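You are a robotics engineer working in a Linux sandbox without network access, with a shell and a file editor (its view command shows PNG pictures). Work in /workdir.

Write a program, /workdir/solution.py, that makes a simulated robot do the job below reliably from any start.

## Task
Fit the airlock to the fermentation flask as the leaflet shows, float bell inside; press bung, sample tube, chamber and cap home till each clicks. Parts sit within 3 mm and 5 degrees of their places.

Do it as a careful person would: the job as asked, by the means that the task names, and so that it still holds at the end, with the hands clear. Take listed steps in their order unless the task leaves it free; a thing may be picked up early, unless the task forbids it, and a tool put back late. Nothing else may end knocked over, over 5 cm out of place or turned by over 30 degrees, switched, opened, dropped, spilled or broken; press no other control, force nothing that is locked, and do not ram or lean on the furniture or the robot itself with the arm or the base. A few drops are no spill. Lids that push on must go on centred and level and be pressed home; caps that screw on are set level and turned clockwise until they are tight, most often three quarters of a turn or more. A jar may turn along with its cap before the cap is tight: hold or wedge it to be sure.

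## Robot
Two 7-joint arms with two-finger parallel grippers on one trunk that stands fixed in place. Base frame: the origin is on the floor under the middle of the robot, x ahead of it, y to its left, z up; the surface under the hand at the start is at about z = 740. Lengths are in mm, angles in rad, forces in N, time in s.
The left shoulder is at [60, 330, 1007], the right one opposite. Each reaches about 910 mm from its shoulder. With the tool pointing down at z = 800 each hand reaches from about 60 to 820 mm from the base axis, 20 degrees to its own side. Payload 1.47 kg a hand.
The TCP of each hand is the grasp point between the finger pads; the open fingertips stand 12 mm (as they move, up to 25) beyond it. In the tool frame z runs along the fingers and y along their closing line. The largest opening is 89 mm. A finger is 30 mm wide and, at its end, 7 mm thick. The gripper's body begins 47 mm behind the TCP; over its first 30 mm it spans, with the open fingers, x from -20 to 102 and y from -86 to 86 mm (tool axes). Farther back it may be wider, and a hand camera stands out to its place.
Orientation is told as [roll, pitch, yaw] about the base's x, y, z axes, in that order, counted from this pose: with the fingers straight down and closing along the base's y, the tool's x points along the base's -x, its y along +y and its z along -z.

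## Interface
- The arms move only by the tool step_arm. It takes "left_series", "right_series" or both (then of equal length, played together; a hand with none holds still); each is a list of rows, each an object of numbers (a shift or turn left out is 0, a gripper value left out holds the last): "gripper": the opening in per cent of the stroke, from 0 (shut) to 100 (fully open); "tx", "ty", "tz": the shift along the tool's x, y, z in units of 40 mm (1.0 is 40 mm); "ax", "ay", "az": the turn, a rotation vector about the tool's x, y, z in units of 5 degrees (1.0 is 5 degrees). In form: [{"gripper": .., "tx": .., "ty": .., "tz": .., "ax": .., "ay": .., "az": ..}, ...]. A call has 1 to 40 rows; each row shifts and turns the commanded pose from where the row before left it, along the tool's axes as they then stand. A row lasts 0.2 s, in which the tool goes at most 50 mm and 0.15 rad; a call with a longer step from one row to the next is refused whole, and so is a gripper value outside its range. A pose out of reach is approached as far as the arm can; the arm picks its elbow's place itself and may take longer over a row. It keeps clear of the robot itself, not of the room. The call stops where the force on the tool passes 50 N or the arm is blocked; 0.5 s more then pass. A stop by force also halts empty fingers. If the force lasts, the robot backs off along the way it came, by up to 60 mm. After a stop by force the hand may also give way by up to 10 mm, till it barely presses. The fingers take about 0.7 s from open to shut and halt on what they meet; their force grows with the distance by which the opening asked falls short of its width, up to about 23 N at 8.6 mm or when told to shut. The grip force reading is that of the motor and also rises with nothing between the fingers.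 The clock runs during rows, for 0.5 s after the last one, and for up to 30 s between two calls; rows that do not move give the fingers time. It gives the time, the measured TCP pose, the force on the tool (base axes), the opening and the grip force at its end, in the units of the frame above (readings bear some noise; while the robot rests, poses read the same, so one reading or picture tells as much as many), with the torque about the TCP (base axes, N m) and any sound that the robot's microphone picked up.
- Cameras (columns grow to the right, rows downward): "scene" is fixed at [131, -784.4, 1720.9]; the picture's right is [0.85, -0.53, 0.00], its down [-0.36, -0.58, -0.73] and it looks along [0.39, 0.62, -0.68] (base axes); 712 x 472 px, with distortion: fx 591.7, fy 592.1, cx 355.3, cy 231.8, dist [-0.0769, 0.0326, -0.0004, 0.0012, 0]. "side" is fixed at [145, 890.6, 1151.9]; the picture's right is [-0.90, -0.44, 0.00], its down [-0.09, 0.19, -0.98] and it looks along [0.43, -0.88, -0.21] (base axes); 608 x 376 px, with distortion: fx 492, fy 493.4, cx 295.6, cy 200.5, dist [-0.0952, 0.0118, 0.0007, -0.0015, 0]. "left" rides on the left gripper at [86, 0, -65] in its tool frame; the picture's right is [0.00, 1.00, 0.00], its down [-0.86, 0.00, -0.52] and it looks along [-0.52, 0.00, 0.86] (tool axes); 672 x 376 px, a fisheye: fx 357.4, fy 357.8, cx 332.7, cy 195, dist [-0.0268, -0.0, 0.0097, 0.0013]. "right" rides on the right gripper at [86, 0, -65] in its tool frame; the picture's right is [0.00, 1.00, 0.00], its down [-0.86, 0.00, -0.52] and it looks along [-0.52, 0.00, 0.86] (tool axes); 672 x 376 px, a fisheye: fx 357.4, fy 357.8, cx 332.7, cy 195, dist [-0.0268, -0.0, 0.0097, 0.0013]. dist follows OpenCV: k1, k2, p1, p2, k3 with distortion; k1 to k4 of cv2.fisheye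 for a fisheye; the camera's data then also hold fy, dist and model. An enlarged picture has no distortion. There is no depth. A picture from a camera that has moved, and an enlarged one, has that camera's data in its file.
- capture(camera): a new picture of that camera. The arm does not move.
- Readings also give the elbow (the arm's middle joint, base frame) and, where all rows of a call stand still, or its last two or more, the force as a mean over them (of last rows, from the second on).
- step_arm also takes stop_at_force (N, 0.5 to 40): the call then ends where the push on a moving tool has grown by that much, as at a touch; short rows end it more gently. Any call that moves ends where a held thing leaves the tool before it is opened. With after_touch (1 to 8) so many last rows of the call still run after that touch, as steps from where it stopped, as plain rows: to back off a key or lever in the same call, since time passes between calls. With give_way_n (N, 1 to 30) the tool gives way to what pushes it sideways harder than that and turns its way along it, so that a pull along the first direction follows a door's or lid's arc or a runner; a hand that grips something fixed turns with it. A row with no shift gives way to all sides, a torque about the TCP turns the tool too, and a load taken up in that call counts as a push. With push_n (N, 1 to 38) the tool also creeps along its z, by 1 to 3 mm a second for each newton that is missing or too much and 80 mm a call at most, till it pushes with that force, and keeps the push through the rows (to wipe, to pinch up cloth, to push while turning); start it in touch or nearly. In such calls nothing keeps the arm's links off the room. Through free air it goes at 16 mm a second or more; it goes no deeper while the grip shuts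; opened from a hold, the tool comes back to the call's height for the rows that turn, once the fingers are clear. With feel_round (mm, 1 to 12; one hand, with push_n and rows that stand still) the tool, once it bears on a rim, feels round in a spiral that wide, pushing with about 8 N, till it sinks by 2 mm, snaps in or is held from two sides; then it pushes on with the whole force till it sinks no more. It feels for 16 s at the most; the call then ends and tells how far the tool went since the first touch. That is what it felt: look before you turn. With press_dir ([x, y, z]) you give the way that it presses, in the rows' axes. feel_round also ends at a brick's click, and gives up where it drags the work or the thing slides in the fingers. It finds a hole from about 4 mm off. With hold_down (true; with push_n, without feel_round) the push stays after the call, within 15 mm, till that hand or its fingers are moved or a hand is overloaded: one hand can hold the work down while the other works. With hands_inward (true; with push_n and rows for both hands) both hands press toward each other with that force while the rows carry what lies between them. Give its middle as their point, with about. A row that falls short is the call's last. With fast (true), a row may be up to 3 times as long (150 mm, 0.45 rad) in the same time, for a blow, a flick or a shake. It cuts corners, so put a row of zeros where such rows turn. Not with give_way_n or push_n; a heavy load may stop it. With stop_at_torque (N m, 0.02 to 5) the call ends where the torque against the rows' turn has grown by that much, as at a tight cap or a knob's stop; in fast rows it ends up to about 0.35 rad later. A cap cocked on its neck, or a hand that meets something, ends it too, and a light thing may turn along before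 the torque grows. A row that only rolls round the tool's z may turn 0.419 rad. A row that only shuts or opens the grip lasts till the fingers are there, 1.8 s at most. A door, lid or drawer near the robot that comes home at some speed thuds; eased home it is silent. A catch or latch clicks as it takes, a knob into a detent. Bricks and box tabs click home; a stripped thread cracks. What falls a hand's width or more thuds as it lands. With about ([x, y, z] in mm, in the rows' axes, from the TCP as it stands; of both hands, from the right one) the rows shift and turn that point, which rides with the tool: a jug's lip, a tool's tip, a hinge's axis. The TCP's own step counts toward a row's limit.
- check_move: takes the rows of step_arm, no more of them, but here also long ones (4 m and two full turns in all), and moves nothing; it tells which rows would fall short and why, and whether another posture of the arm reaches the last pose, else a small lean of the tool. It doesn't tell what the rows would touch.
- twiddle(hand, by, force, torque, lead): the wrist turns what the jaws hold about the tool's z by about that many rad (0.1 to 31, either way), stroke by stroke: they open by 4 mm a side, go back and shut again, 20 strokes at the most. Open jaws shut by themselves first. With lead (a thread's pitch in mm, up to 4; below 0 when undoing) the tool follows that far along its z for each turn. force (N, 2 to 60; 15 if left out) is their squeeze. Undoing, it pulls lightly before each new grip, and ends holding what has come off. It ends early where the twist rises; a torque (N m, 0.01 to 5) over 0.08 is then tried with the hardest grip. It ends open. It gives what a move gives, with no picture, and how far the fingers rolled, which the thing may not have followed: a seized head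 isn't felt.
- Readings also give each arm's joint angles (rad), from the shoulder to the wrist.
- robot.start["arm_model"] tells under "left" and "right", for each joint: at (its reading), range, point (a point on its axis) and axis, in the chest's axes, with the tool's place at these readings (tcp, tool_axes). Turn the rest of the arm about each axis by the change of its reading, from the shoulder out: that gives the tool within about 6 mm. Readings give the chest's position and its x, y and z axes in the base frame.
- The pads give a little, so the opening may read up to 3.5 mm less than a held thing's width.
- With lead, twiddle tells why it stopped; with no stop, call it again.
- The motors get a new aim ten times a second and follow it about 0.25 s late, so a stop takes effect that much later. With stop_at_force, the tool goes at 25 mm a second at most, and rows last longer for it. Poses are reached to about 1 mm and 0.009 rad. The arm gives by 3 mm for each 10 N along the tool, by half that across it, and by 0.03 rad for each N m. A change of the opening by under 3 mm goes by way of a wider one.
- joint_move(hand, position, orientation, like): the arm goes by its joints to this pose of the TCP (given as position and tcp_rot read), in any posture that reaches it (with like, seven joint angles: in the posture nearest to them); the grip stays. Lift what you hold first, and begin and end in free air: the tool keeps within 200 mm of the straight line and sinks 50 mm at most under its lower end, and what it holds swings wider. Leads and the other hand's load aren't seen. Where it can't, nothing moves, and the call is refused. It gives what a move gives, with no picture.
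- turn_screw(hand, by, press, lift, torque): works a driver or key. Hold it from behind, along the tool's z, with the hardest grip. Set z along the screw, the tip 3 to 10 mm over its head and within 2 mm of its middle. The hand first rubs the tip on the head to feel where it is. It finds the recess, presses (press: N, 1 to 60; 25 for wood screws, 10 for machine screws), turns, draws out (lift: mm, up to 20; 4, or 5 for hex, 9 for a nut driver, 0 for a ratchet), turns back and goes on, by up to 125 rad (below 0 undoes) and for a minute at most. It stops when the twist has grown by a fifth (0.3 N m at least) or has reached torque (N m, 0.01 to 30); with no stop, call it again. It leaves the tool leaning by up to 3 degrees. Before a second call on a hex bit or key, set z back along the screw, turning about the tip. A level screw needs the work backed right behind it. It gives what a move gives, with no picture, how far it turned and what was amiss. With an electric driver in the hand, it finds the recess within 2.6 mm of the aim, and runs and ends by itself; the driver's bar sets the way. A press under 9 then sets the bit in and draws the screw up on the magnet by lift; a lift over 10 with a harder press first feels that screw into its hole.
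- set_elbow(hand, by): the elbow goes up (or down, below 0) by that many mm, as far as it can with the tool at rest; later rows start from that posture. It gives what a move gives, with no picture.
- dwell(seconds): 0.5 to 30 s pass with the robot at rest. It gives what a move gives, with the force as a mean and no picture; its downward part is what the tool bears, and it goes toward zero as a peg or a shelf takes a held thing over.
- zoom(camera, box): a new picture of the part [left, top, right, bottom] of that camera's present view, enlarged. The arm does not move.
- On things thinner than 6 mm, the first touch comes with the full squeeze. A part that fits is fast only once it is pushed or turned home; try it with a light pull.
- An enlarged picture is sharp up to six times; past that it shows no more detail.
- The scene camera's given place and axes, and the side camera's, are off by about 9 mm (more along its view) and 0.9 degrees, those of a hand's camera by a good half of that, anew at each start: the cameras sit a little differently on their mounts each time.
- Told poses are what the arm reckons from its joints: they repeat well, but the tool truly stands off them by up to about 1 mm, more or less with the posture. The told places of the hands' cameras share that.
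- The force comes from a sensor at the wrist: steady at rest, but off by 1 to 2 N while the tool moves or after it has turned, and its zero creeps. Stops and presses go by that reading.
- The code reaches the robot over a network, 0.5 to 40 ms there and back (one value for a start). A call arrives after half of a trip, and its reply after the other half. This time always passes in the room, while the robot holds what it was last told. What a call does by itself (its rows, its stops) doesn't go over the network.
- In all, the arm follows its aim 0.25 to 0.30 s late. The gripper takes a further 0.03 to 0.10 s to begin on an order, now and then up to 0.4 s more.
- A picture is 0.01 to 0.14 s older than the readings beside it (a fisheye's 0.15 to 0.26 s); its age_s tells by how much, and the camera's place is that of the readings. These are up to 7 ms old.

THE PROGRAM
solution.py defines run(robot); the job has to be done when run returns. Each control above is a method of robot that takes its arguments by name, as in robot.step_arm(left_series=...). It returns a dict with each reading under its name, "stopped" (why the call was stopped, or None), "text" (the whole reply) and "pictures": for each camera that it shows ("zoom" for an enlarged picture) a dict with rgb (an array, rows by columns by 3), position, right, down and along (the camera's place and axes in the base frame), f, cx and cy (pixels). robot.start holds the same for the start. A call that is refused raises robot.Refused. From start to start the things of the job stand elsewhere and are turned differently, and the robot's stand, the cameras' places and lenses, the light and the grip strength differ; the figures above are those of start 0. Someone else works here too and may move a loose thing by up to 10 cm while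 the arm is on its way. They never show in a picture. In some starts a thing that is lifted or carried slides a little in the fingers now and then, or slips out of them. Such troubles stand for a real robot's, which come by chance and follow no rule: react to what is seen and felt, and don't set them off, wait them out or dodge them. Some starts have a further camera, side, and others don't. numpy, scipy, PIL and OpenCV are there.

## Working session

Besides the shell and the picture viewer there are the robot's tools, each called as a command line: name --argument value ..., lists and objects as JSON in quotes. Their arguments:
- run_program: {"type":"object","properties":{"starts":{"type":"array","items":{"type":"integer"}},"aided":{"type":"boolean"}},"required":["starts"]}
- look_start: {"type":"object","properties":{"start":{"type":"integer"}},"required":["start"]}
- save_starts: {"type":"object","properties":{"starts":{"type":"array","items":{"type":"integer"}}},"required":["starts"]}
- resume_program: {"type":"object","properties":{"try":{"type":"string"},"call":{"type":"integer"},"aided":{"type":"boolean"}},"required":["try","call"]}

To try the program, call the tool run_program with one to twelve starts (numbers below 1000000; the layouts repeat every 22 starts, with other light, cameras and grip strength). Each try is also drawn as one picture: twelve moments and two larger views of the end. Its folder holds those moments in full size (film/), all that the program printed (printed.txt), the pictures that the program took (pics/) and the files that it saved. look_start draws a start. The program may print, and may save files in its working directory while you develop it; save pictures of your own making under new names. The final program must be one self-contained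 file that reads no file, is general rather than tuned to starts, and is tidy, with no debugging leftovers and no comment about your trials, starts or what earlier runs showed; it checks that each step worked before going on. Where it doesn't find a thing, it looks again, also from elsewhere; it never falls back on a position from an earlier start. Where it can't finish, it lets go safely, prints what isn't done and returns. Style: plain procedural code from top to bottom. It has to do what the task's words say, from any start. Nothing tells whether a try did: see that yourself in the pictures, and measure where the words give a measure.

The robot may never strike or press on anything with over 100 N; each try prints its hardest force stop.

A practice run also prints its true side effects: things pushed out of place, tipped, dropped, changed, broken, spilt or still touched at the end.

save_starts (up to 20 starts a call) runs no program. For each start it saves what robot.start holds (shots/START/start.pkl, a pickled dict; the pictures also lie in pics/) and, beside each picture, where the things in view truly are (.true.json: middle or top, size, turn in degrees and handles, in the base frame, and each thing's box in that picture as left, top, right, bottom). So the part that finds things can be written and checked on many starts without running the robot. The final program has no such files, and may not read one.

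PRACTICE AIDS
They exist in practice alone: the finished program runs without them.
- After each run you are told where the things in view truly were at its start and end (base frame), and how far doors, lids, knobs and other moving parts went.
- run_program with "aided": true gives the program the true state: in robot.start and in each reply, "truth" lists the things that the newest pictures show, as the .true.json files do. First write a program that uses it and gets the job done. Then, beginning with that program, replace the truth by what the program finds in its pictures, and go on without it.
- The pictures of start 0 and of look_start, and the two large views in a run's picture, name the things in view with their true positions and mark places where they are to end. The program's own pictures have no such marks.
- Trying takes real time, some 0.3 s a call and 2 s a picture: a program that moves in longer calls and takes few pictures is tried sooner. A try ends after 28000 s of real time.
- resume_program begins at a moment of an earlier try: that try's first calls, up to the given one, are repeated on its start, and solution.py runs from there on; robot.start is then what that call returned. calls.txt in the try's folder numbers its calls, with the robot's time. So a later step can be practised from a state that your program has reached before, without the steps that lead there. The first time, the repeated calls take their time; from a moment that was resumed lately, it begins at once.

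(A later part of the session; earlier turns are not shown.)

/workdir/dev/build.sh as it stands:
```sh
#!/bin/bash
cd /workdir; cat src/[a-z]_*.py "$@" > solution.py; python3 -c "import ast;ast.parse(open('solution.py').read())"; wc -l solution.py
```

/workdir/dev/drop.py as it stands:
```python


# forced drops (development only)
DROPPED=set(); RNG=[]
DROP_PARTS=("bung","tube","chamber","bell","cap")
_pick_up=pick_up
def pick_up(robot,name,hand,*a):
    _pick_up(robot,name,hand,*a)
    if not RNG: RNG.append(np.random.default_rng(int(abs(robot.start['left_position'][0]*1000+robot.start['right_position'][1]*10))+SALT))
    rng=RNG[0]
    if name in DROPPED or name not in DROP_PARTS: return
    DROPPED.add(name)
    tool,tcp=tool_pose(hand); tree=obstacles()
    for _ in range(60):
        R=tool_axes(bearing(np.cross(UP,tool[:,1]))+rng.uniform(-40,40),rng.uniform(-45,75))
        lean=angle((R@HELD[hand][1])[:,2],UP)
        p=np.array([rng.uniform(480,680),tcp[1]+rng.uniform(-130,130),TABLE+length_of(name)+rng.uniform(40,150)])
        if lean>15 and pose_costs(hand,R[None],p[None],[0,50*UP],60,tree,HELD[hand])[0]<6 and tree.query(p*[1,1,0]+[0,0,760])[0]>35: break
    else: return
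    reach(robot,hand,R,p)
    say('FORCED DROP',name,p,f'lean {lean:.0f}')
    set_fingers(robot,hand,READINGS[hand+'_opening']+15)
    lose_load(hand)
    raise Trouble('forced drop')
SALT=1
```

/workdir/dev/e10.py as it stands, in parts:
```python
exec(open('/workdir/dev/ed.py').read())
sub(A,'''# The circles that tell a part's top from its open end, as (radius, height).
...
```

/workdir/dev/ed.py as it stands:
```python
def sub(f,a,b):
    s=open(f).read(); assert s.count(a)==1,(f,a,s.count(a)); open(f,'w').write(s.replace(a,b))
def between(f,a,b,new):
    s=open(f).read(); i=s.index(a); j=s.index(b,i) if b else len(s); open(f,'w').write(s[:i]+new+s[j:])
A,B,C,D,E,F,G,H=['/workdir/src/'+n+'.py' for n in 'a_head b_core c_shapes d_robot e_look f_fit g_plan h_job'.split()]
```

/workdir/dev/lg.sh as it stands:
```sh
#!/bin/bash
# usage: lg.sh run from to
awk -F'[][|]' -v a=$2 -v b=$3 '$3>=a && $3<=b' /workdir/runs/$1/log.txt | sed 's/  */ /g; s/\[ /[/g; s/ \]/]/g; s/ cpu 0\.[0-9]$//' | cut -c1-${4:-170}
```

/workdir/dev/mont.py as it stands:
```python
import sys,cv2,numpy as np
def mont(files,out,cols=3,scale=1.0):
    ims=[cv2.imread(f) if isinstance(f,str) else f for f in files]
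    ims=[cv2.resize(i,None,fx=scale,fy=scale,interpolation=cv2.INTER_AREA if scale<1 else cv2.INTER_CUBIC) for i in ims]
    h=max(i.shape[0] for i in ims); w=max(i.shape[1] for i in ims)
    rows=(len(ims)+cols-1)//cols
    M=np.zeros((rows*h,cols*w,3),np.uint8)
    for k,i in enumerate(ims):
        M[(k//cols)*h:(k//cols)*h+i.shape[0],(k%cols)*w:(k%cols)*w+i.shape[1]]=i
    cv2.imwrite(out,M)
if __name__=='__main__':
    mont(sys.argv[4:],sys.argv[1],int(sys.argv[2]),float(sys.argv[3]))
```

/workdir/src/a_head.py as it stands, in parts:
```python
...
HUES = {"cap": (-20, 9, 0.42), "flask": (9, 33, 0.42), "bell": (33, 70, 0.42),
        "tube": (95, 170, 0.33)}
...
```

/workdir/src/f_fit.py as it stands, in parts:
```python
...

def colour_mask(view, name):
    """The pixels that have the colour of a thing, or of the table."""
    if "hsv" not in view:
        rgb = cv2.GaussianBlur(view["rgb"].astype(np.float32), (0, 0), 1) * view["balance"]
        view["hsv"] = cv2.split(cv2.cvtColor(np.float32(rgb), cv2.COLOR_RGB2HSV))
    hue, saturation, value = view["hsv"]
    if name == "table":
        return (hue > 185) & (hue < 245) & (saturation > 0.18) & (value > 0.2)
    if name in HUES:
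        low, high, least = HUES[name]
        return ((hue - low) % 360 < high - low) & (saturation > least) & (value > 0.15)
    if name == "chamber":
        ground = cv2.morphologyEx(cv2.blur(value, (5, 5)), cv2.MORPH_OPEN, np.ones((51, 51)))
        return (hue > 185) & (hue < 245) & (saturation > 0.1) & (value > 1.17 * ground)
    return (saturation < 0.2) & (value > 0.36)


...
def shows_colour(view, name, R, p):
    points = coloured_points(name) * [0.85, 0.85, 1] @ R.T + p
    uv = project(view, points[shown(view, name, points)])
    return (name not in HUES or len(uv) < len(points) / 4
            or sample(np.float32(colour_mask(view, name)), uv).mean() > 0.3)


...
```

run_program --starts '[0,7,16,17,18,20,21,3]' --aided true

```text
start 0: the program ran to its end; ended at 293 s after 217 calls; force stops 0; side effects: none; picture: runs/023_start0/film.png
truly, at the start (base frame, mm): fermentation flask middle [541.0, -215.0, 822.0], turned 152.0 degrees; float bell middle [642.0, 46.0, 757.0], turned 11.0 degrees; silicone bung middle [671.0, 136.0, 756.0], turned 34.0 degrees; sample tube middle [709.0, -167.0, 825.0], turned -100.0 degrees; airlock chamber middle [696.0, -236.0, 909.0], turned -100.0 degrees; airlock cap middle [689.0, -84.0, 746.0], turned -94.0 degrees; clamp nut middle [590.0, 615.0, 748.0], turned 0.0 degrees; gas sachet middle [625.0, 380.0, 792.0], turned -90.0 degrees; culture dish middle [615.0, 510.0, 747.0], turned -75.0 degrees; sachet stand middle [625.0, 380.0, 755.0], turned -90.0 degrees; tube stand middle [703.0, -201.0, 807.0], turned -100.0 degrees; anaerobic jar middle [710.0, 650.0, 809.0], turned -90.0 degrees
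truly, at the end (base frame, mm): fermentation flask middle [541.0, -215.0, 822.0], turned 152.0 degrees; float bell middle [549.0, -208.0, 978.0], turned -18.0 degrees; silicone bung middle [541.0, -215.0, 905.0], turned 42.0 degrees; sample tube middle [531.0, -223.0, 871.0], turned -38.0 degrees; airlock chamber middle [548.0, -208.0, 955.0], turned -80.0 degrees; airlock cap middle [548.0, -208.0, 1005.0], turned -126.0 degrees
RESULT ['bung', 'tube', 'chamber', 'bell', 'cap']

start 7: the program ran to its end; ended at 315 s after 223 calls; force stops 0; side effects: none; picture: runs/023_start7/film.png
truly, at the start (base frame, mm): fermentation flask middle [722.0, -76.0, 822.0], turned 93.0 degrees; float bell middle [696.0, 33.0, 757.0], turned -133.0 degrees; silicone bung middle [722.0, 220.0, 756.0], turned -171.0 degrees; sample tube middle [666.0, -187.0, 825.0], turned -86.0 degrees; airlock chamber middle [671.0, -257.0, 909.0], turned -86.0 degrees; airlock cap middle [480.0, 46.0, 746.0], turned 179.0 degrees; gas sachet middle [575.0, 380.0, 792.0], turned -90.0 degrees
truly, at the end (base frame, mm): fermentation flask middle [722.0, -76.0, 822.0], turned 93.0 degrees; float bell middle [716.0, -68.0, 978.0], turned -56.0 degrees; silicone bung middle [722.0, -76.0, 905.0], turned 124.0 degrees; sample tube middle [729.0, -87.0, 871.0], turned -6.0 degrees; airlock chamber middle [716.0, -68.0, 955.0], turned -68.0 degrees; airlock cap middle [716.0, -68.0, 1005.0], turned -162.0 degrees; clamp nut middle [540.0, 615.0, 748.0], turned 0.0 degrees
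bell: the arm does not reach its aim
cap: the cap is not where it was
RESULT ['bung', 'tube', 'chamber', 'bell', 'cap']

start 16: the program ran to its end; ended at 288 s after 221 calls; force stops 0; side effects: none; picture: runs/023_start16/film.png
truly, at the start (base frame, mm): fermentation flask middle [649.0, -105.0, 822.0], turned 7.0 degrees; float bell middle [538.0, 87.0, 757.0], turned 158.0 degrees; silicone bung middle [448.0, 169.0, 756.0], turned 69.0 degrees; sample tube middle [581.0, -244.0, 825.0], turned -103.0 degrees; airlock chamber middle [565.0, -312.0, 909.0], turned -103.0 degrees; airlock cap middle [529.0, -1.0, 746.0], turned -136.0 degrees; tube stand middle [573.0, -278.0, 807.0], turned -103.0 degrees
truly, at the end (base frame, mm): fermentation flask middle [650.0, -105.0, 822.0], turned 7.0 degrees; float bell middle [659.0, -100.0, 978.0], turned 135.0 degrees; silicone bung middle [650.0, -105.0, 905.0], turned 26.0 degrees; sample tube middle [638.0, -110.0, 871.0], turned -20.0 degrees; airlock chamber middle [659.0, -101.0, 955.0], turned -89.0 degrees; airlock cap middle [659.0, -101.0, 1005.0], turned -123.0 degrees; clamp nut middle [490.0, 615.0, 748.0], turned 0.0 degrees; culture dish middle [515.0, 510.0, 747.0], turned -75.0 degrees
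bung: stopped in row 8 (right hand): the held thing left the tool; the commanded pose is now the measured one
RESULT ['bung', 'tube', 'chamber', 'bell', 'cap']

start 17: the program ran to its end; ended at 280 s after 211 calls; force stops 0; side effects: none; picture: runs/023_start17/film.png
truly, at the start (base frame, mm): fermentation flask middle [718.0, 212.0, 822.0], turned 176.0 degrees; float bell middle [574.0, 5.0, 757.0], turned 97.0 degrees; silicone bung middle [478.0, 88.0, 756.0], turned 81.0 degrees; sample tube middle [601.0, -156.0, 825.0], turned -75.0 degrees; airlock chamber middle [620.0, -223.0, 909.0], turned -75.0 degrees; airlock cap middle [404.0, 38.0, 746.0], turned -163.0 degrees; tube stand middle [611.0, -190.0, 807.0], turned -75.0 degrees
truly, at the end (base frame, mm): fermentation flask middle [718.0, 213.0, 822.0], turned 176.0 degrees; float bell middle [716.0, 222.0, 978.0], turned 123.0 degrees; silicone bung middle [718.0, 213.0, 905.0], turned 102.0 degrees; sample tube middle [721.0, 200.0, 871.0], turned -46.0 degrees; airlock chamber middle [716.0, 222.0, 955.0], turned -48.0 degrees; airlock cap middle [716.0, 222.0, 1005.0], turned -87.0 degrees; gas sachet middle [525.0, 480.0, 792.0], turned -90.0 degrees; culture dish middle [515.0, 610.0, 747.0], turned -75.0 degrees; clamp nut middle [490.0, 715.0, 748.0], turned 0.0 degrees
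RESULT ['bung', 'tube', 'chamber', 'bell', 'cap']

start 18: the program ran to its end; ended at 369 s after 270 calls; force stops 0; side effects: none; picture: runs/023_start18/film.png
truly, at the start (base frame, mm): fermentation flask middle [595.0, -6.0, 822.0], turned 82.0 degrees; float bell middle [658.0, 185.0, 757.0], turned -1.0 degrees; silicone bung middle [552.0, 186.0, 756.0], turned 79.0 degrees; sample tube middle [570.0, -276.0, 825.0], turned -97.0 degrees; airlock chamber middle [562.0, -345.0, 909.0], turned -97.0 degrees; airlock cap middle [381.0, -127.0, 746.0], turned -178.0 degrees; tube stand middle [566.0, -311.0, 807.0], turned -97.0 degrees
truly, at the end (base frame, mm): fermentation flask middle [595.0, -6.0, 822.0], turned 82.0 degrees; float bell middle [599.0, 2.0, 978.0], turned -83.0 degrees; silicone bung middle [595.0, -6.0, 905.0], turned 63.0 degrees; sample tube middle [590.0, -18.0, 871.0], turned -34.0 degrees; airlock chamber middle [600.0, 2.0, 955.0], turned -73.0 degrees; airlock cap middle [600.0, 2.0, 1005.0], turned -120.0 degrees; clamp nut middle [490.0, 615.0, 748.0], turned 0.0 degrees; culture dish middle [515.0, 510.0, 747.0], turned -75.0 degrees
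bell: the bell is not where it was
cap: the cap is not where it was
cap: the cap met something on its way in
RESULT ['bung', 'tube', 'chamber', 'bell', 'cap']

start 20: the program ran to its end; ended at 304 s after 217 calls; force stops 0; side effects: none; picture: runs/023_start20/film.png
truly, at the start (base frame, mm): fermentation flask middle [653.0, 1.0, 822.0], turned -130.0 degrees; float bell middle [521.0, -25.0, 757.0], turned -164.0 degrees; silicone bung middle [706.0, 258.0, 756.0], turned 143.0 degrees; sample tube middle [717.0, -155.0, 825.0], turned -115.0 degrees; airlock chamber middle [687.0, -218.0, 909.0], turned -115.0 degrees; airlock cap middle [356.0, 34.0, 746.0], turned 121.0 degrees
truly, at the end (base frame, mm): fermentation flask middle [653.0, 1.0, 822.0], turned -130.0 degrees; float bell middle [650.0, 11.0, 978.0], turned -140.0 degrees; silicone bung middle [653.0, 1.0, 905.0], turned 108.0 degrees; sample tube middle [657.0, -11.0, 871.0], turned -40.0 degrees; airlock chamber middle [650.0, 11.0, 955.0], turned -88.0 degrees; airlock cap middle [650.0, 11.0, 1005.0], turned 43.0 degrees; gas sachet middle [525.0, 430.0, 792.0], turned -90.0 degrees; clamp nut middle [490.0, 665.0, 748.0], turned 0.0 degrees; culture dish middle [515.0, 560.0, 747.0], turned -75.0 degrees
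RESULT ['bung', 'tube', 'chamber', 'bell', 'cap']

start 21: the program ran to its end; ended at 340 s after 246 calls; force stops 0; side effects: none; picture: runs/023_start21/film.png
truly, at the start (base frame, mm): fermentation flask middle [698.0, 54.0, 822.0], turned -91.0 degrees; float bell middle [593.0, -65.0, 757.0], turned 179.0 degrees; silicone bung middle [616.0, 166.0, 756.0], turned 170.0 degrees; sample tube middle [584.0, -216.0, 825.0], turned -89.0 degrees; airlock chamber middle [585.0, -286.0, 909.0], turned -89.0 degrees; airlock cap middle [465.0, -54.0, 746.0], turned -52.0 degrees; gas sachet middle [625.0, 380.0, 792.0], turned -90.0 degrees
truly, at the end (base frame, mm): fermentation flask middle [698.0, 54.0, 822.0], turned -91.0 degrees; float bell middle [688.0, 56.0, 978.0], turned -166.0 degrees; silicone bung middle [698.0, 54.0, 905.0], turned 163.0 degrees; sample tube middle [710.0, 50.0, 871.0], turned -4.0 degrees; airlock chamber middle [689.0, 57.0, 955.0], turned -69.0 degrees; airlock cap middle [689.0, 57.0, 1005.0], turned -35.0 degrees
cap: the cap is not where it was
RESULT ['bung', 'tube', 'chamber', 'bell', 'cap']

start 3: the program ran to its end; ended at 294 s after 215 calls; force stops 0; side effects: none; picture: runs/023_start3/film.png
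truly, at the start (base frame, mm): fermentation flask middle [633.0, 258.0, 822.0], turned -100.0 degrees; float bell middle [793.0, 273.0, 757.0], turned 158.0 degrees; silicone bung middle [464.0, 312.0, 756.0], turned 131.0 degrees; sample tube middle [626.0, -52.0, 825.0], turned -85.0 degrees; airlock chamber middle [631.0, -122.0, 909.0], turned -85.0 degrees; airlock cap middle [792.0, 127.0, 746.0], turned -62.0 degrees; gas sachet middle [625.0, 580.0, 792.0], turned -90.0 degrees; sachet stand middle [625.0, 580.0, 755.0], turned -90.0 degrees; tube stand middle [629.0, -87.0, 807.0], turned -85.0 degrees; culture dish middle [615.0, 710.0, 747.0], turned -75.0 degrees
truly, at the end (base frame, mm): fermentation flask middle [634.0, 258.0, 822.0], turned -101.0 degrees; float bell middle [631.0, 268.0, 978.0], turned -138.0 degrees; silicone bung middle [634.0, 258.0, 905.0], turned 104.0 degrees; sample tube middle [637.0, 246.0, 871.0], turned -47.0 degrees; airlock chamber middle [631.0, 268.0, 955.0], turned -44.0 degrees; airlock cap middle [631.0, 268.0, 1005.0], turned -72.0 degrees
RESULT ['bung', 'tube', 'chamber', 'bell', 'cap']
```

```bash
cd /workdir && grep -n "TROUBLE\|ENDS\|MOVED" runs/023_start{7,18,21,16}/log.txt | cut -c1-330; dev/lg.sh 023_start7 130 160 170 | grep -v "fit[0-9]* \(flask\|stand\)\|rest" | head -30; echo; dev/lg.sh 023_start18 225 262 170 | grep -v "fit[0-9]* \(flask\|stand\)" 
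```

```text
runs/023_start7/log.txt:132:[193|140] TROUBLE in pick_up the arm does not reach its aim
runs/023_start7/log.txt:167:[252|178]    MOVED cap (176, [480.0, 46.0, 746.0]) -> [397.0, 95.0, 746.0] 0
runs/023_start7/log.txt:172:[252|179] TROUBLE in pick_up the cap is not where it was
runs/023_start7/log.txt:177:[263|185]    ENDS cap spread 0.05 view angle 1 shown 1.00 axis [ 0. -0. 10.] truth {'name': 'airlock cap', 'centre': [397.0, 95.0, 746.0], 'size': [42.0, 42.0, 13.0], 'yaw': 178.0, 'tilt': 0, 'foot_top_z': [740.0, 753.0]}
runs/023_start18/log.txt:139:[210|151]    MOVED bell (149, [658.0, 185.0, 757.0]) -> [692.0, 256.0, 757.0] 0
runs/023_start18/log.txt:144:[210|152] TROUBLE in pick_up the bell is not where it was
runs/023_start18/log.txt:149:[219|158]    ENDS bell spread 0.08 view angle 1 shown 1.00 axis [ 0.  0. 10.] truth {'name': 'float bell', 'centre': [692.0, 256.0, 757.0], 'size': [21.0, 21.0, 35.0], 'yaw': -3.0, 'tilt': 0, 'foot_top_z': [740.0, 775.0]}
runs/023_start18/log.txt:197:[280|207] TROUBLE in pick_up the cap is not where it was
runs/023_start18/log.txt:202:[292|214]    ENDS cap spread 0.08 view angle 2 shown 1.00 axis [ 0. -0. 10.] truth {'name': 'airlock cap', 'centre': [381.0, -127.0, 746.0], 'size': [42.0, 42.0, 13.0], 'yaw': -178.0, 'tilt': 0, 'foot_top_z': [740.0, 753.0]}
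runs/023_start18/log.txt:234:[341|249] TROUBLE in insert the cap met something on its way in
runs/023_start21/log.txt:176:[277|197]    MOVED cap (195, [465.0, -54.0, 746.0]) -> [525.0, -70.0, 746.0] 0
runs/023_start21/log.txt:181:[277|198] TROUBLE in pick_up the cap is not where it was
runs/023_start21/log.txt:186:[286|204]    ENDS cap spread 0.03 view angle 1 shown 1.00 axis [-0.  0. 10.] truth {'name': 'airlock cap', 'centre': [525.0, -70.0, 746.0], 'size': [42.0, 42.0, 13.0], 'yaw': -55.0, 'tilt': 0, 'foot_top_z': [740.0, 753.0]}
runs/023_start16/log.txt:35:[61|50] TROUBLE in pick_up stopped in row 8 (right hand): the held thing left the tool; the commanded pose is now the measured one
[177|130] top [714.6 -67.5 1060.5] F [0. -0.1 0.] 35.0
[179|131] top [714.4 -67.9 1027.7] F [0.1 0.2 -0.2] 35.0
[180|132] top [715.5 -67.3 1028.6] F [0.1 0.1 -0.3] 35.0
[181|133] top [714.2 -67. 1028.6] F [0.1 -0.1 -0.4] 35.0
[181|133] line_up ['right'] -> cpu 1.5
[183|134] HEARD snap
[183|134] top [715. -67.8 1007.4] F [1.7 -0.9 1.3] 35.0
[186|137] fit41 chamber 0.88 n564 [715.7 -68.4 1008.3] d[1.2 -1.1 1.8] tilt 0.1 err [-0.2 -0.4 1.3] tilt 0
[186|137] insert ['right'] ->
[186|137] assemble ['chamber'] -> cpu 4.5
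[186|137] plan_grasp ['bell'] -> right az -18 tilt 20 lean 20 reach 10 open 39 cpu 2.1
[193|140] TROUBLE in pick_up the arm does not reach its aim
[193|140] plan_grasp ['bell'] -> right az -28 tilt 20 lean 20 reach 10 open 39 cpu 2.6
[206|146] fit42 bell 0.62 n283 [695.8 32.9 780.6] d[2.7 -1.7 -0.1] tilt 0.1 err [-0.2 -0.1 6.1] tilt 0
[210|147] tcp [689.7 36.4 817.9] miss [0.2 0.5 0.7] F [0.1 0. -0.1] q [0.4 1. 0.4 1. -0.8 1.1 1.4]
[210|148] fit43 bell 0.92 n302 [695.4 33.4 774.9] d[0.1 0.4 -0.] tilt 0.2 err [-0.7 0.4 0.4] tilt 0
[212|149] tcp [697.3 32.4 793.6] miss [0.1 0. -0.1] F [0.1 -0.3 0.2] q [0.4 1.1 0.4 1. -0.8 1.1 1.4]
[212|150] fit44 bell 0.90 n309 [695.2 33.4 775.2] d[-0.2 0.1 0.3] tilt 0.2 err [-0.8 0.5 0.7] tilt 0
[213|151] tcp [697.2 32.4 793.4] miss [0.1 -0.1 -0.6] F [0. 0.3 0.2] q [0.4 1.1 0.4 1. -0.8 1. 1.4]
[218|154] top [694.7 34.4 825.9] F [0.1 0.1 0.] 20.9
[218|155] fit45 bell 0.83 n278 [694.6 34.4 825.8] d[-0.1 0.1 -0.2] tilt 0.2 err [-0.5 0.5 0.3] tilt 0
[218|155] pick_up ['bell', 'right'] -> cpu 1.0
[225|158] fit46 bell 0.87 n279 [705.7 -78.3 1077.7] d[0.6 0.6 -0.4] tilt 2.7 err [-0. -0.6 0.2] tilt 2
[225|159] fit47 chamber 0.92 n519 [715.9 -68.3 1007.9] d[0.3 0.1 -0.2] tilt 0.1 err [-0.1 -0.3 0.9] tilt 0
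[226|160] top [705.7 -78.7 1076.7] F [-0.1 0.1 0.2] 20.9

[315|225] fit67 cap 0.87 n236 [380.7 -127.3 752.3] d[-0.2 0.3 -1.] tilt 0.0 err [-0.3 -0.3 -0.2] tilt 0
[315|225] rest cap 0.90 [380.6 -127.4 752.1] err [-0.4 -0.4 -0.4] tilt 0/0
[317|226] tcp [380.6 -127.5 764.3] miss [0. -0.2 0.6] F [0.3 -0.4 0.4] q [-0.1 0.2 0.6 2.6 -0.2 0.4 0.2]
[317|227] fit68 cap 0.94 n225 [380.9 -127.5 753.1] d[0.3 -0.1 1.] tilt 0.3 err [-0.1 -0.5 0.6] tilt 0
[317|227] rest cap 0.94 [380.9 -127.5 753.1] err [-0.1 -0.5 0.6] tilt 0/0
[318|228] tcp [381.4 -126.8 765.2] miss [0.4 0.7 0.5] F [0.5 0.1 0.5] q [-0.1 0.2 0.6 2.6 -0.2 0.5 0.2]
[326|234] top [380.7 -127.8 802.7] F [0.1 0.3 -0.1] 42.2
[326|235] fit69 cap 0.81 n214 [380.6 -127.2 803.] d[-0.1 0.6 0.3] tilt 0.2 err [-0.4 -0.2 0.5] tilt 0
[326|235] pick_up ['cap', 'right'] -> cpu 1.1
[331|238] fit70 cap 0.76 n218 [586.9 -3.7 1053.5] d[-0.2 -0.1 -0.2] tilt 0.3 err [-0.2 -0.7 -0.] tilt 0
[331|239] fit71 chamber 0.80 n459 [599.2 1.7 1006.4] d[-0.5 -1.6 0.2] tilt 0.1 err [-0.9 -0.3 -0.6] tilt 0
[331|239] rest chamber 0.85 [599.5 1.9 1007.] err [-0.7 -0.2 -0.] tilt 0/0
[333|240] top [587. -6. 1055.9] F [0.1 -0.2 0.1] 42.2
[333|241] fit72 cap 0.82 n218 [586.9 -6. 1055.9] d[-0. -0. -0.] tilt 0.3 err [-0.1 -0. 0.4] tilt 0
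[333|242] fit73 chamber 0.86 n458 [599.4 2. 1006.9] d[-0.1 0.1 -0.1] tilt 0.2 err [-0.8 -0. -0.1] tilt 0
[333|242] rest chamber 0.85 [599.5 2. 1007.] err [-0.8 -0. -0.] tilt 0/0
[334|243] top [598.5 2.7 1054.5] F [-0.3 0.2 -0.2] 42.2
[336|244] top [600.4 1.7 1023.8] F [0. -0.5 0.3] 42.2
[337|245] top [599.4 2.3 1024.4] F [0.5 -0.4 0.] 42.2
[338|246] top [599. 2.3 1023.3] F [-0.1 0.1 -0.1] 42.2
[339|247] top [599.5 1.4 1024.5] F [0.1 -0.3 -0.1] 42.2
[340|248] top [600. 2.7 1024.2] F [-0.2 -0.5 0.] 42.2
[340|248] line_up ['right'] -> cpu 1.1
[341|249] STOP stopped in row 4 (right hand): the force on the tool changed by as much as was a [-0.4 0.1 -0.2] [0.2 -0.2 -0.2]
[341|249] top [599.8 2.7 1019.] F [0.2 -0.2 -0.2] 42.2
[341|249] TROUBLE in insert the cap met something on its way in
[344|251] top [600.1 2.4 1028.3] F [0. 0.1 -0.6] 42.2
[348|253] fit74 cap 0.85 n218 [599.3 -12.6 1056.4] d[0. 0.4 0.1] tilt 0.9 err [0.3 -0.7 -0.1] tilt 1
[348|254] fit75 chamber 0.88 n459 [600. 1.6 1006.9] d[0.5 -0.4 -0.1] tilt 0.3 err [-0.2 -0.5 -0.1] tilt 0
[348|254] rest chamber 0.87 [600. 1.6 1006.7] err [-0.2 -0.6 -0.3] tilt 0/0
[349|255] top [599.5 -13.2 1054.5] F [0. 0.2 0.] 42.2
[349|256] fit76 cap 0.83 n218 [599.5 -13.2 1054.5] d[-0. 0. 0.] tilt 0.3 err [-0.5 -0.2 0.] tilt 0
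[349|257] fit77 chamber 0.88 n453 [599.7 1.7 1006.7] d[-0.4 0.1 0.] tilt 0.3 err [-0.6 -0.5 -0.3] tilt 0
[349|257] rest chamber 0.87 [599.7 1.6 1006.6] err [-0.6 -0.6 -0.4] tilt 0/0
[350|258] top [599.7 1.5 1054.1] F [0. -0.2 0.3] 42.2
[352|259] top [599.7 1.1 1023.8] F [0. 0.3 0.5] 42.2
[352|259] line_up ['right'] -> cpu 1.0
[354|260] top [600.1 1.4 1012.6] F [-0.4 0.3 3.] 42.2
[354|261] top [600.1 1.4 1012.6] F [-0.1 -0.1 3.8] 42.2
[356|262] top [600.2 1.5 1012.5] F [-0.7 -0.6 6.1] 42.2
```

```bash
cd /workdir && dev/lg.sh 023_start18 195 224 170 | grep -v "top \[" ; sed -n 138,142p runs/023_start7/calls.txt | cut -c1-300; cd runs/023_start18; python3 ../../dev/mont.py ../../dev/m.png 3 0.8 $(ls f05[89]*.jpg f06[0-3]*.jpg)
```

```text
[264|196] fit58 bell 0.88 n303 [598.1 1.6 996.1] d[-0. -0.2 1.5] tilt 0.5 err [-1. -0.4 0.6] tilt 0
[264|196] rest bell 0.88 [597.7 1.8 994.7] err [-1.5 -0.1 -0.8] tilt 0/0
[264|196] insert ['left'] ->
[264|196] assemble ['bell'] -> cpu 6.4
[268|198] plan_grasp ['cap'] -> left az -45 tilt 0 lean -0 reach 12 open 60
[272|201] fit59 stand 0.83 n291 [563.4 -310.8 873.5] d[-1.3 -1.1 0.2] tilt 0.0 err [-2.6 0.2 -1.] tilt 0
[272|201] rest stand 0.83 [563.4 -310.8 873.5] err [-2.6 0.2 -1.] tilt 0/0
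[277|204] fit60 cap 0.99 n233 [380.1 -126.8 753.] d[-0.8 -0.8 -0.1] tilt 0.3 err [-0.9 0.2 0.5] tilt 0
[277|204] rest cap 1.00 [380. -126.8 752.8] err [-1. 0.3 0.3] tilt 1/0
[280|205] tcp [380.7 -126.9 789.9] miss [0.3 -0. 0.5] F [-0.2 -0.2 -0.3] q [0.8 0.5 0.1 1.9 -0.1 0.8 0.2]
[280|206] fit61 cap 0.95 n235 [380.4 -126.5 752.5] d[0.4 0.3 -0.3] tilt 0.5 err [-0.6 0.5 0.] tilt 0
[280|206] rest cap 0.95 [380.4 -126.5 752.4] err [-0.7 0.6 -0.1] tilt 0/0
[280|207] fit62 cap 0.98 n235 [380.5 -126.6 752.9] d[0.4 0.1 0.1] tilt 0.6 err [-0.6 0.4 0.4] tilt 0
[280|207] rest cap 0.98 [380.5 -126.6 752.9] err [-0.6 0.4 0.4] tilt 1/0
[280|207] TROUBLE in pick_up the cap is not where it was
[288|211] fit63 cap 1.00 n94 [378.8 -127.6 739.8] d[-0.6 -0.9 -13.2] tilt 180.0 err [-2.2 -0.6 0.3] tilt 0
[288|211] rest cap 1.00 [378.8 -127.6 739.8] err [-2.2 -0.6 0.3] tilt 180/0
[292|214] fit64 cap 1.00 n94 [379.9 -127.2 739.2] d[1.1 0.3 -0.6] tilt 180.0 err [-1.1 -0.2 -0.3] tilt 0
[292|214] rest cap 1.00 [380. -127.2 738.3] err [-1. -0.2 -1.2] tilt 180/0
[292|214] ENDS cap spread 0.08 view angle 2 shown 1.00 axis [0. -0. 10.] truth {'name': 'airlock cap', 'centre': [381.0, -127.0, 746.0], 'size': [42.0, 42.0, 13.0], 'yaw'
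[292|214] plan_grasp ['cap'] -> right az 32 tilt 0 lean -0 reach 12 open 60
[306|220] fit65 flask 0.92 n149 [595.2 -5.7 904.1] d[2. 2.3 0.1] tilt 0.0 err [0.2 0.3 -0.4] tilt 0
[306|220] rest flask 0.92 [595.2 -5.7 904.1] err [0.2 0.3 -0.4] tilt 0/0
[312|223] fit66 cap 0.88 n234 [380.9 -127.6 753.3] d[0.9 -0.3 0.3] tilt 0.2 err [-0.1 -0.6 0.8] tilt 0
[312|223] rest cap 0.88 [380.9 -127.6 753.3] err [-0.1 -0.6 0.8] tilt 0/0
[315|224] tcp [380.6 -127.8 789.6] miss [-0.5 -0.3 -0.4] F [0. 0.5 -0.1] q [-0.1 0.1 0.7 2.6 -0.1 0.5 0.1]
138 188.9 s step_arm
139 191.7 s step_arm
140 193.3 s step_arm
141 196.6 s step_arm
142 199.2 s step_arm
```

View /workdir/dev/m.png

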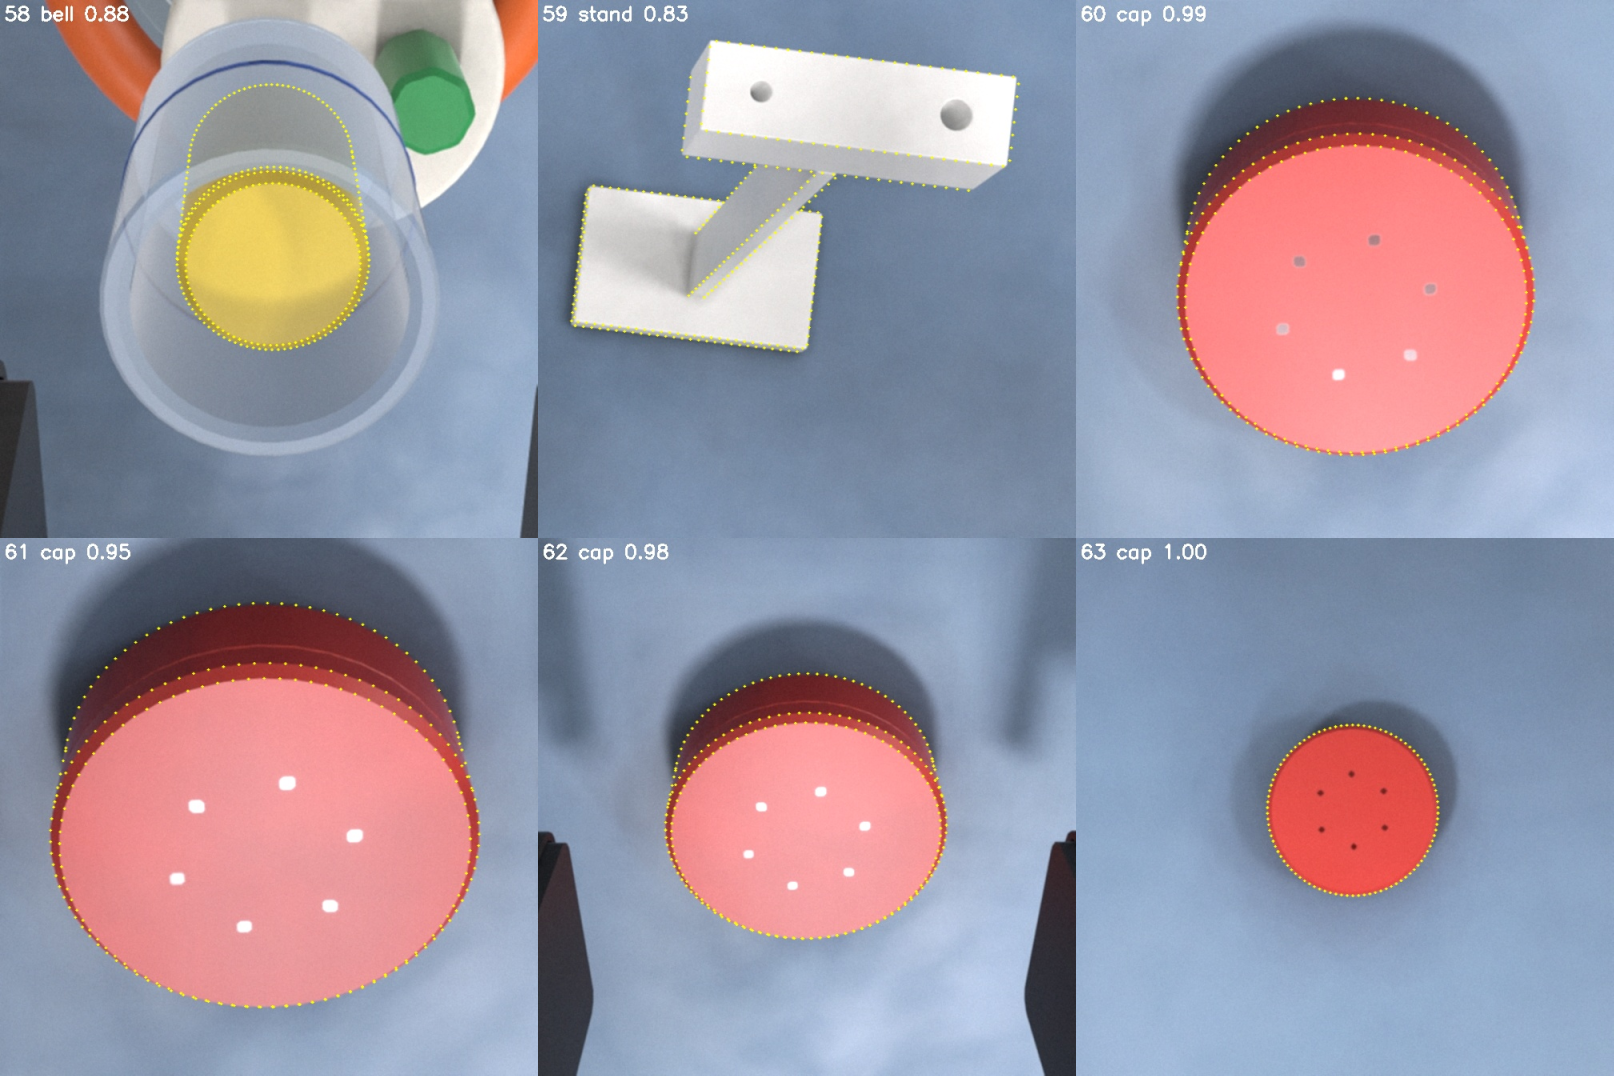

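```bash
cd /workdir && python3 - <<'E'
exec(open('dev/ed.py').read())
sub(F,'def colour_mask(view, name):\n    """The pixels that have the colour of a thing, or of the table."""','def colour_mask(view, name, glare=0.0):\n    """The pixels that have the colour of the table or of a thing, which glare may have paled."""')
sub(F,"""        low, high, least = HUES[name]
        return ((hue - low) % 360 < high - low) & (saturation > least) & (value > 0.15)""","""        low, high, least = HUES[name]
        return ((hue - low) % 360 < high - low) & (saturation > least - glare) & (value > 0.15)""")
sub(F,"np.float32(colour_mask(view, name)), uv)","np.float32(colour_mask(view, name, 0.2)), uv)")
E
sed -i 's/^DROP_PARTS=.*/DROP_PARTS=("bell","cap")/' dev/drop.py; dev/build.sh dev/hooks.py dev/drop.py
```

```text
1727 solution.py
```

run_program --starts '[1,2,4,5,8,9,10,11]' --aided true

```text
start 1: the program ran to its end; ended at 678 s after 455 calls; force stops 0; side effects: none; picture: runs/024_start1/film.png
truly, at the start (base frame, mm): fermentation flask middle [712.0, 152.0, 822.0], turned 119.0 degrees; float bell middle [777.0, 324.0, 757.0], turned 44.0 degrees; silicone bung middle [528.0, 127.0, 756.0], turned 102.0 degrees; sample tube middle [603.0, -24.0, 825.0], turned -83.0 degrees; airlock chamber middle [611.0, -93.0, 909.0], turned -83.0 degrees; airlock cap middle [814.0, -198.0, 746.0], turned -171.0 degrees
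truly, at the end (base frame, mm): fermentation flask middle [712.0, 152.0, 822.0], turned 119.0 degrees; float bell middle [709.0, 160.0, 978.0], turned -176.0 degrees; silicone bung middle [712.0, 152.0, 905.0], turned 107.0 degrees; sample tube middle [715.0, 140.0, 871.0], turned -41.0 degrees; airlock chamber middle [709.0, 161.0, 955.0], turned -45.0 degrees; airlock cap middle [429.0, 122.0, 747.0], turned -54.0 degrees
bell: forced drop
cap: forced drop
cap: the cap met something on its way in
cap: the cap met something on its way in
cap: the cap met something on its way in
cap: the cap met something on its way in
cap: the cap met something on its way in
cap: the cap met something on its way in
cap: the cap met something on its way in
cap: the cap met something on its way in
cap: the cap met something on its way in
cap: the cap met something on its way in
cap: the cap met something on its way in
Not done: cap - the cap would not go in
RESULT ['bung', 'tube', 'chamber', 'bell']

start 2: the program ran to its end; ended at 627 s after 424 calls; force stops 0; side effects: none; picture: runs/024_start2/film.png
truly, at the start (base frame, mm): fermentation flask middle [417.0, -159.0, 822.0], turned 13.0 degrees; float bell middle [637.0, 217.0, 757.0], turned 180.0 degrees; silicone bung middle [700.0, -38.0, 756.0], turned 82.0 degrees; sample tube middle [582.0, -200.0, 825.0], turned -52.0 degrees; airlock chamber middle [625.0, -255.0, 909.0], turned -52.0 degrees; airlock cap middle [730.0, -128.0, 746.0], turned 139.0 degrees; tube stand middle [603.0, -227.0, 807.0], turned -52.0 degrees
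truly, at the end (base frame, mm): 
bung: the bung is not where it was
bell: forced drop
cap: forced drop
cap: the cap met something on its way in
cap: the cap met something on its way in
cap: the cap met something on its way in
cap: the cap met something on its way in
cap: the cap met something on its way in
cap: the cap met something on its way in
cap: the cap met something on its way in
cap: the cap met something on its way in
cap: the cap met something on its way in
cap: the cap met something on its way in
cap: the cap met something on its way in
Not done: cap - the cap would not go in
RESULT ['bung', 'tube', 'chamber', 'bell']

start 4: the program ran to its end; ended at 484 s after 307 calls; force stops 0; side effects: none; picture: runs/024_start4/film.png
truly, at the start (base frame, mm): fermentation flask middle [674.0, 365.0, 822.0], turned -115.0 degrees; float bell middle [476.0, 219.0, 757.0], turned 88.0 degrees; silicone bung middle [623.0, 145.0, 756.0], turned -155.0 degrees; sample tube middle [619.0, -48.0, 825.0], turned -84.0 degrees; airlock chamber middle [627.0, -117.0, 909.0], turned -84.0 degrees; airlock cap middle [737.0, -35.0, 746.0], turned 1.0 degrees; tube stand middle [623.0, -82.0, 807.0], turned -84.0 degrees
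truly, at the end (base frame, mm): fermentation flask middle [674.0, 366.0, 822.0], turned -115.0 degrees; float bell middle [667.0, 359.0, 978.0], turned 101.0 degrees; silicone bung middle [674.0, 366.0, 905.0], turned -140.0 degrees; sample tube middle [684.0, 374.0, 871.0], turned -28.0 degrees; airlock chamber middle [666.0, 359.0, 955.0], turned -37.0 degrees; airlock cap middle [666.0, 359.0, 1005.0], turned 14.0 degrees; gas sachet middle [575.0, 580.0, 792.0], turned -90.0 degrees
bell: forced drop
bell: the bell is not where it was
bell: the elbow has swung too far
cap: forced drop
RESULT ['bung', 'tube', 'chamber', 'bell', 'cap']

start 5: the program ran to its end; ended at 582 s after 395 calls; force stops 0; side effects: none; picture: runs/024_start5/film.png
truly, at the start (base frame, mm): fermentation flask middle [624.0, 16.0, 822.0], turned 102.0 degrees; float bell middle [610.0, 299.0, 757.0], turned -113.0 degrees; silicone bung middle [748.0, 143.0, 756.0], turned 21.0 degrees; sample tube middle [659.0, -154.0, 825.0], turned -96.0 degrees; airlock chamber middle [652.0, -224.0, 909.0], turned -96.0 degrees; airlock cap middle [570.0, 219.0, 746.0], turned 144.0 degrees
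truly, at the end (base frame, mm): fermentation flask middle [624.0, 16.0, 822.0], turned 102.0 degrees; float bell middle [632.0, 20.0, 978.0], turned -25.0 degrees; silicone bung middle [624.0, 16.0, 905.0], turned 26.0 degrees; sample tube middle [612.0, 10.0, 871.0], turned -9.0 degrees; airlock chamber middle [633.0, 20.0, 955.0], turned -75.0 degrees; airlock cap middle [459.0, -43.0, 746.0], turned 167.0 degrees; gas sachet middle [525.0, 480.0, 792.0], turned -90.0 degrees; culture dish middle [515.0, 610.0, 747.0], turned -75.0 degrees; clamp nut middle [490.0, 715.0, 748.0], turned 0.0 degrees
bell: forced drop
cap: stopped in row 17 (left hand): the held thing left the tool; the commanded pose is now the measured one
cap: the cap met something on its way in
cap: the cap met something on its way in
cap: the cap met something on its way in
cap: the cap met something on its way in
cap: the cap met something on its way in
cap: the arm does not reach its aim
cap: the cap met something on its way in
cap: the arm does not reach its aim
cap: the arm does not reach its aim
cap: stopped in row 14 (left hand): the held thing left the tool; the commanded pose is now the measured one
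Not done: cap - the cap would not go in
RESULT ['bung', 'tube', 'chamber', 'bell']

start 8: the program ran to its end; ended at 483 s after 316 calls; force stops 0; side effects: none; picture: runs/024_start8/film.png
truly, at the start (base frame, mm): fermentation flask middle [595.0, 117.0, 822.0], turned -86.0 degrees; float bell middle [554.0, 249.0, 757.0], turned -165.0 degrees; silicone bung middle [670.0, 340.0, 756.0], turned 114.0 degrees; sample tube middle [626.0, -125.0, 825.0], turned -106.0 degrees; airlock chamber middle [606.0, -192.0, 909.0], turned -106.0 degrees; airlock cap middle [683.0, -23.0, 746.0], turned -96.0 degrees; tube stand middle [616.0, -158.0, 807.0], turned -106.0 degrees
truly, at the end (base frame, mm): fermentation flask middle [595.0, 117.0, 822.0], turned -86.0 degrees; float bell middle [596.0, 127.0, 978.0], turned -43.0 degrees; silicone bung middle [595.0, 117.0, 905.0], turned 83.0 degrees; sample tube middle [593.0, 105.0, 871.0], turned 15.0 degrees; airlock chamber middle [596.0, 127.0, 955.0], turned -65.0 degrees; airlock cap middle [596.0, 127.0, 1005.0], turned 13.0 degrees; gas sachet middle [575.0, 530.0, 792.0], turned -90.0 degrees
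bell: forced drop
bell: the hand met something on its way to the bell
cap: forced drop
RESULT ['bung', 'tube', 'chamber', 'bell', 'cap']

start 9: the program ran to its end; ended at 279 s after 177 calls; force stops 0; side effects: none; picture: runs/024_start9/film.png
truly, at the start (base frame, mm): fermentation flask middle [705.0, -40.0, 822.0], turned 64.0 degrees; float bell middle [565.0, 257.0, 757.0], turned -127.0 degrees; silicone bung middle [510.0, -7.0, 756.0], turned -142.0 degrees; sample tube middle [683.0, -214.0, 825.0], turned -63.0 degrees; airlock chamber middle [715.0, -276.0, 909.0], turned -63.0 degrees; airlock cap middle [716.0, 115.0, 746.0], turned 13.0 degrees
truly, at the end (base frame, mm): fermentation flask middle [706.0, -40.0, 822.0], turned 64.0 degrees; float bell middle [843.0, 270.0, 750.0], turned 92.0 degrees; silicone bung middle [706.0, -40.0, 905.0], turned -149.0 degrees; sample tube middle [716.0, -33.0, 871.0], turned -4.0 degrees; airlock chamber middle [697.0, -45.0, 955.0], turned -43.0 degrees; airlock cap middle [716.0, 115.0, 746.0], turned 13.0 degrees
bell: forced drop
bell: the elbow has swung too far
bell: the elbow has swung too far
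bell: no hand can get at the bell
bell: no hand can get at the bell
bell: no hand can get at the bell
bell: no hand can get at the bell
bell: no hand can get at the bell
bell: no hand can get at the bell
bell: no hand can get at the bell
bell: no hand can get at the bell
bell: no hand can get at the bell
Not done: bell, cap - the bell would not go in
RESULT ['bung', 'tube', 'chamber']

start 10: the program ran to its end; ended at 692 s after 425 calls; force stops 0; side effects: none; picture: runs/024_start10/film.png
truly, at the start (base frame, mm): fermentation flask middle [523.0, -135.0, 822.0], turned -178.0 degrees; float bell middle [784.0, 12.0, 757.0], turned -154.0 degrees; silicone bung middle [584.0, 54.0, 756.0], turned -40.0 degrees; sample tube middle [657.0, -66.0, 825.0], turned -83.0 degrees; airlock chamber middle [665.0, -135.0, 909.0], turned -83.0 degrees; airlock cap middle [740.0, -255.0, 746.0], turned -100.0 degrees
truly, at the end (base frame, mm): fermentation flask middle [523.0, -135.0, 822.0], turned -178.0 degrees; float bell middle [530.0, -142.0, 978.0], turned -111.0 degrees; silicone bung middle [523.0, -135.0, 905.0], turned -47.0 degrees; sample tube middle [515.0, -126.0, 871.0], turned -63.0 degrees; airlock chamber middle [530.0, -142.0, 955.0], turned -89.0 degrees; airlock cap middle [530.0, -142.0, 1005.0], turned -90.0 degrees
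bung: stopped in row 11 (left hand): the held thing left the tool; the commanded pose is now the measured one
bung: the bung is not where it was
bell: forced drop
bell: the elbow has swung too far
bell: the elbow has swung too far
bell: the elbow has swung too far
bell: stopped in row 7 (left hand): the held thing left the tool; the commanded pose is now the measured one
cap: forced drop
RESULT ['bung', 'tube', 'chamber', 'bell', 'cap']

start 11: the program ran to its end; ended at 492 s after 325 calls; force stops 0; side effects: none; picture: runs/024_start11/film.png
truly, at the start (base frame, mm): fermentation flask middle [468.0, 97.0, 822.0], turned -133.0 degrees; float bell middle [590.0, -29.0, 757.0], turned -98.0 degrees; silicone bung middle [437.0, -111.0, 756.0], turned 54.0 degrees; sample tube middle [596.0, -147.0, 825.0], turned -103.0 degrees; airlock chamber middle [581.0, -215.0, 909.0], turned -103.0 degrees; airlock cap middle [632.0, 30.0, 746.0], turned -106.0 degrees; tube stand middle [589.0, -181.0, 807.0], turned -103.0 degrees
truly, at the end (base frame, mm): fermentation flask middle [468.0, 97.0, 822.0], turned -133.0 degrees; float bell middle [471.0, 105.0, 978.0], turned 149.0 degrees; silicone bung middle [468.0, 97.0, 905.0], turned 56.0 degrees; sample tube middle [461.0, 87.0, 871.0], turned -85.0 degrees; airlock chamber middle [473.0, 105.0, 955.0], turned -53.0 degrees; airlock cap middle [473.0, 105.0, 1005.0], turned 153.0 degrees; gas sachet middle [525.0, 480.0, 792.0], turned -90.0 degrees; culture dish middle [515.0, 610.0, 747.0], turned -75.0 degrees; clamp nut middle [490.0, 715.0, 748.0], turned 0.0 degrees
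bell: forced drop
bell: the arm does not reach its aim
bell: the arm does not reach its aim
bell: the arm does not reach its aim
bell: the arm does not reach its aim
bell: the arm does not reach its aim
cap: forced drop
RESULT ['bung', 'tube', 'chamber', 'bell', 'cap']
```

```bash
cd /workdir && grep -H "ENDS" runs/024_*/log.txt | sed "s/runs\/024_//; s/.log.txt//; s/{'name.*'centre'/c/; s/'size.*'tilt'/tilt/; s/, 'foot.*//" | cut -c1-170
```

```text
start1:[221|169]    ENDS bell spread 0.89 view angle 47 shown 1.00 axis [ 6.4 -7.7  0.1] truth c: [721.0, 252.0, 750.0], tilt: 89
start1:[275|200]    ENDS bell spread 0.12 view angle 46 shown 1.00 axis [6.9 7.2 0.2] truth c: [430.0, 120.0, 750.0], tilt: 89
start1:[326|228]    ENDS bell spread 0.03 view angle 1 shown 1.00 axis [ 0.  0. 10.] truth c: [432.0, 119.0, 757.0], tilt: 0
start1:[425|292]    ENDS cap spread 0.33 view angle 0 shown 1.00 axis [-0. -0. 10.] truth c: [553.0, -87.0, 746.0], tilt: 180
start10:[324|212]    ENDS bell spread 0.42 view angle 47 shown 1.00 axis [ 7.9 -6.1  0. ] truth c: [740.0, -18.0, 750.0], tilt: 89
start10:[372|240]    ENDS bell spread 0.11 view angle 46 shown 1.00 axis [ 5.  -8.7  0.2] truth c: [460.0, 90.0, 750.0], tilt: 89
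start10:[472|280]    ENDS bell spread 0.70 view angle 47 shown 1.00 axis [-6.2 -7.9 -0. ] truth c: [448.0, -12.0, 750.0], tilt: 89
start10:[522|311]    ENDS bell spread 0.05 view angle 1 shown 1.00 axis [ 0.  0. 10.] truth c: [551.0, 120.0, 757.0], tilt: 0
start10:[632|385]    ENDS cap spread 0.08 view angle 0 shown 1.00 axis [ 0. -0. 10.] truth c: [442.0, -297.0, 746.0], tilt: 0
start11:[222|161]    ENDS bell spread 0.09 view angle 47 shown 1.00 axis [-1.2 -9.9  0. ] truth c: [698.0, -49.0, 750.0], tilt: 89
start11:[279|191]    ENDS bell spread 0.01 view angle 3 shown 1.00 axis [ 0.  0. 10.] truth c: [432.0, -121.0, 757.0], tilt: 0
start11:[418|279]    ENDS cap spread 0.07 view angle 26 shown 1.00 axis [-0. -0. 10.] truth c: [584.0, 55.0, 746.0], tilt: 0
start2:[228|167]    ENDS bell spread 1.28 view angle 48 shown 1.00 axis [9.7 2.4 0. ] truth c: [648.0, 218.0, 750.0], tilt: 89
start2:[280|193]    ENDS bell spread 0.04 view angle 1 shown 1.00 axis [ 0.  0. 10.] truth c: [553.0, 61.0, 757.0], tilt: 0
start2:[390|264]    ENDS cap spread 0.26 view angle 2 shown 1.00 axis [ 0. -0. 10.] truth c: [606.0, -58.0, 747.0], tilt: 180
start4:[267|175]    ENDS bell spread 0.09 view angle 46 shown 1.00 axis [ 8. -6.  0.] truth c: [411.0, 232.0, 750.0], tilt: 90
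start4:[340|206]    ENDS bell spread 0.03 view angle 1 shown 1.00 axis [ 0. -0. 10.] truth c: [430.0, 60.0, 757.0], tilt: 0
start4:[437|271]    ENDS cap spread 0.07 view angle 1 shown 1.00 axis [-0.  0. 10.] truth c: [592.0, 70.0, 746.0], tilt: 0
start5:[233|168]    ENDS bell spread 0.12 view angle 59 shown 1.00 axis [10.   0.4  0.1] truth c: [497.0, 184.0, 750.0], tilt: 89
start5:[279|194]    ENDS bell spread 0.04 view angle 3 shown 1.00 axis [ 0.  0. 10.] truth c: [429.0, -120.0, 757.0], tilt: 0
start5:[356|253]    ENDS cap spread 0.31 view angle 2 shown 1.00 axis [-0.  0. 10.] truth c: [493.0, 215.0, 746.0], tilt: 180
start5:[524|366]    ENDS cap spread 0.38 view angle 26 shown 1.00 axis [-0. -0. 10.] truth c: [430.0, -118.0, 747.0], tilt: 180
start8:[243|172]    ENDS bell spread 0.44 view angle 60 shown 1.00 axis [ 9.7 -2.3 -0. ] truth c: [562.0, 268.0, 750.0], tilt: 89
start8:[277|189]    ENDS bell spread 0.45 view angle 60 shown 1.00 axis [ 9.8 -2.1  0. ] truth c: [562.0, 268.0, 750.0], tilt: 89
start8:[330|217]    ENDS bell spread 0.05 view angle 1 shown 1.00 axis [ 0. -0. 10.] truth c: [430.0, -60.0, 757.0], tilt: 0
start8:[417|277]    ENDS cap spread 0.03 view angle 1 shown 1.00 axis [-0.  0. 10.] truth c: [533.0, -180.0, 746.0], tilt: 0
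start9:[237|167]    ENDS bell spread 0.10 view angle 46 shown 1.00 axis [-10.  -1.   0.] truth c: [843.0, 270.0, 750.0], tilt: 89
```

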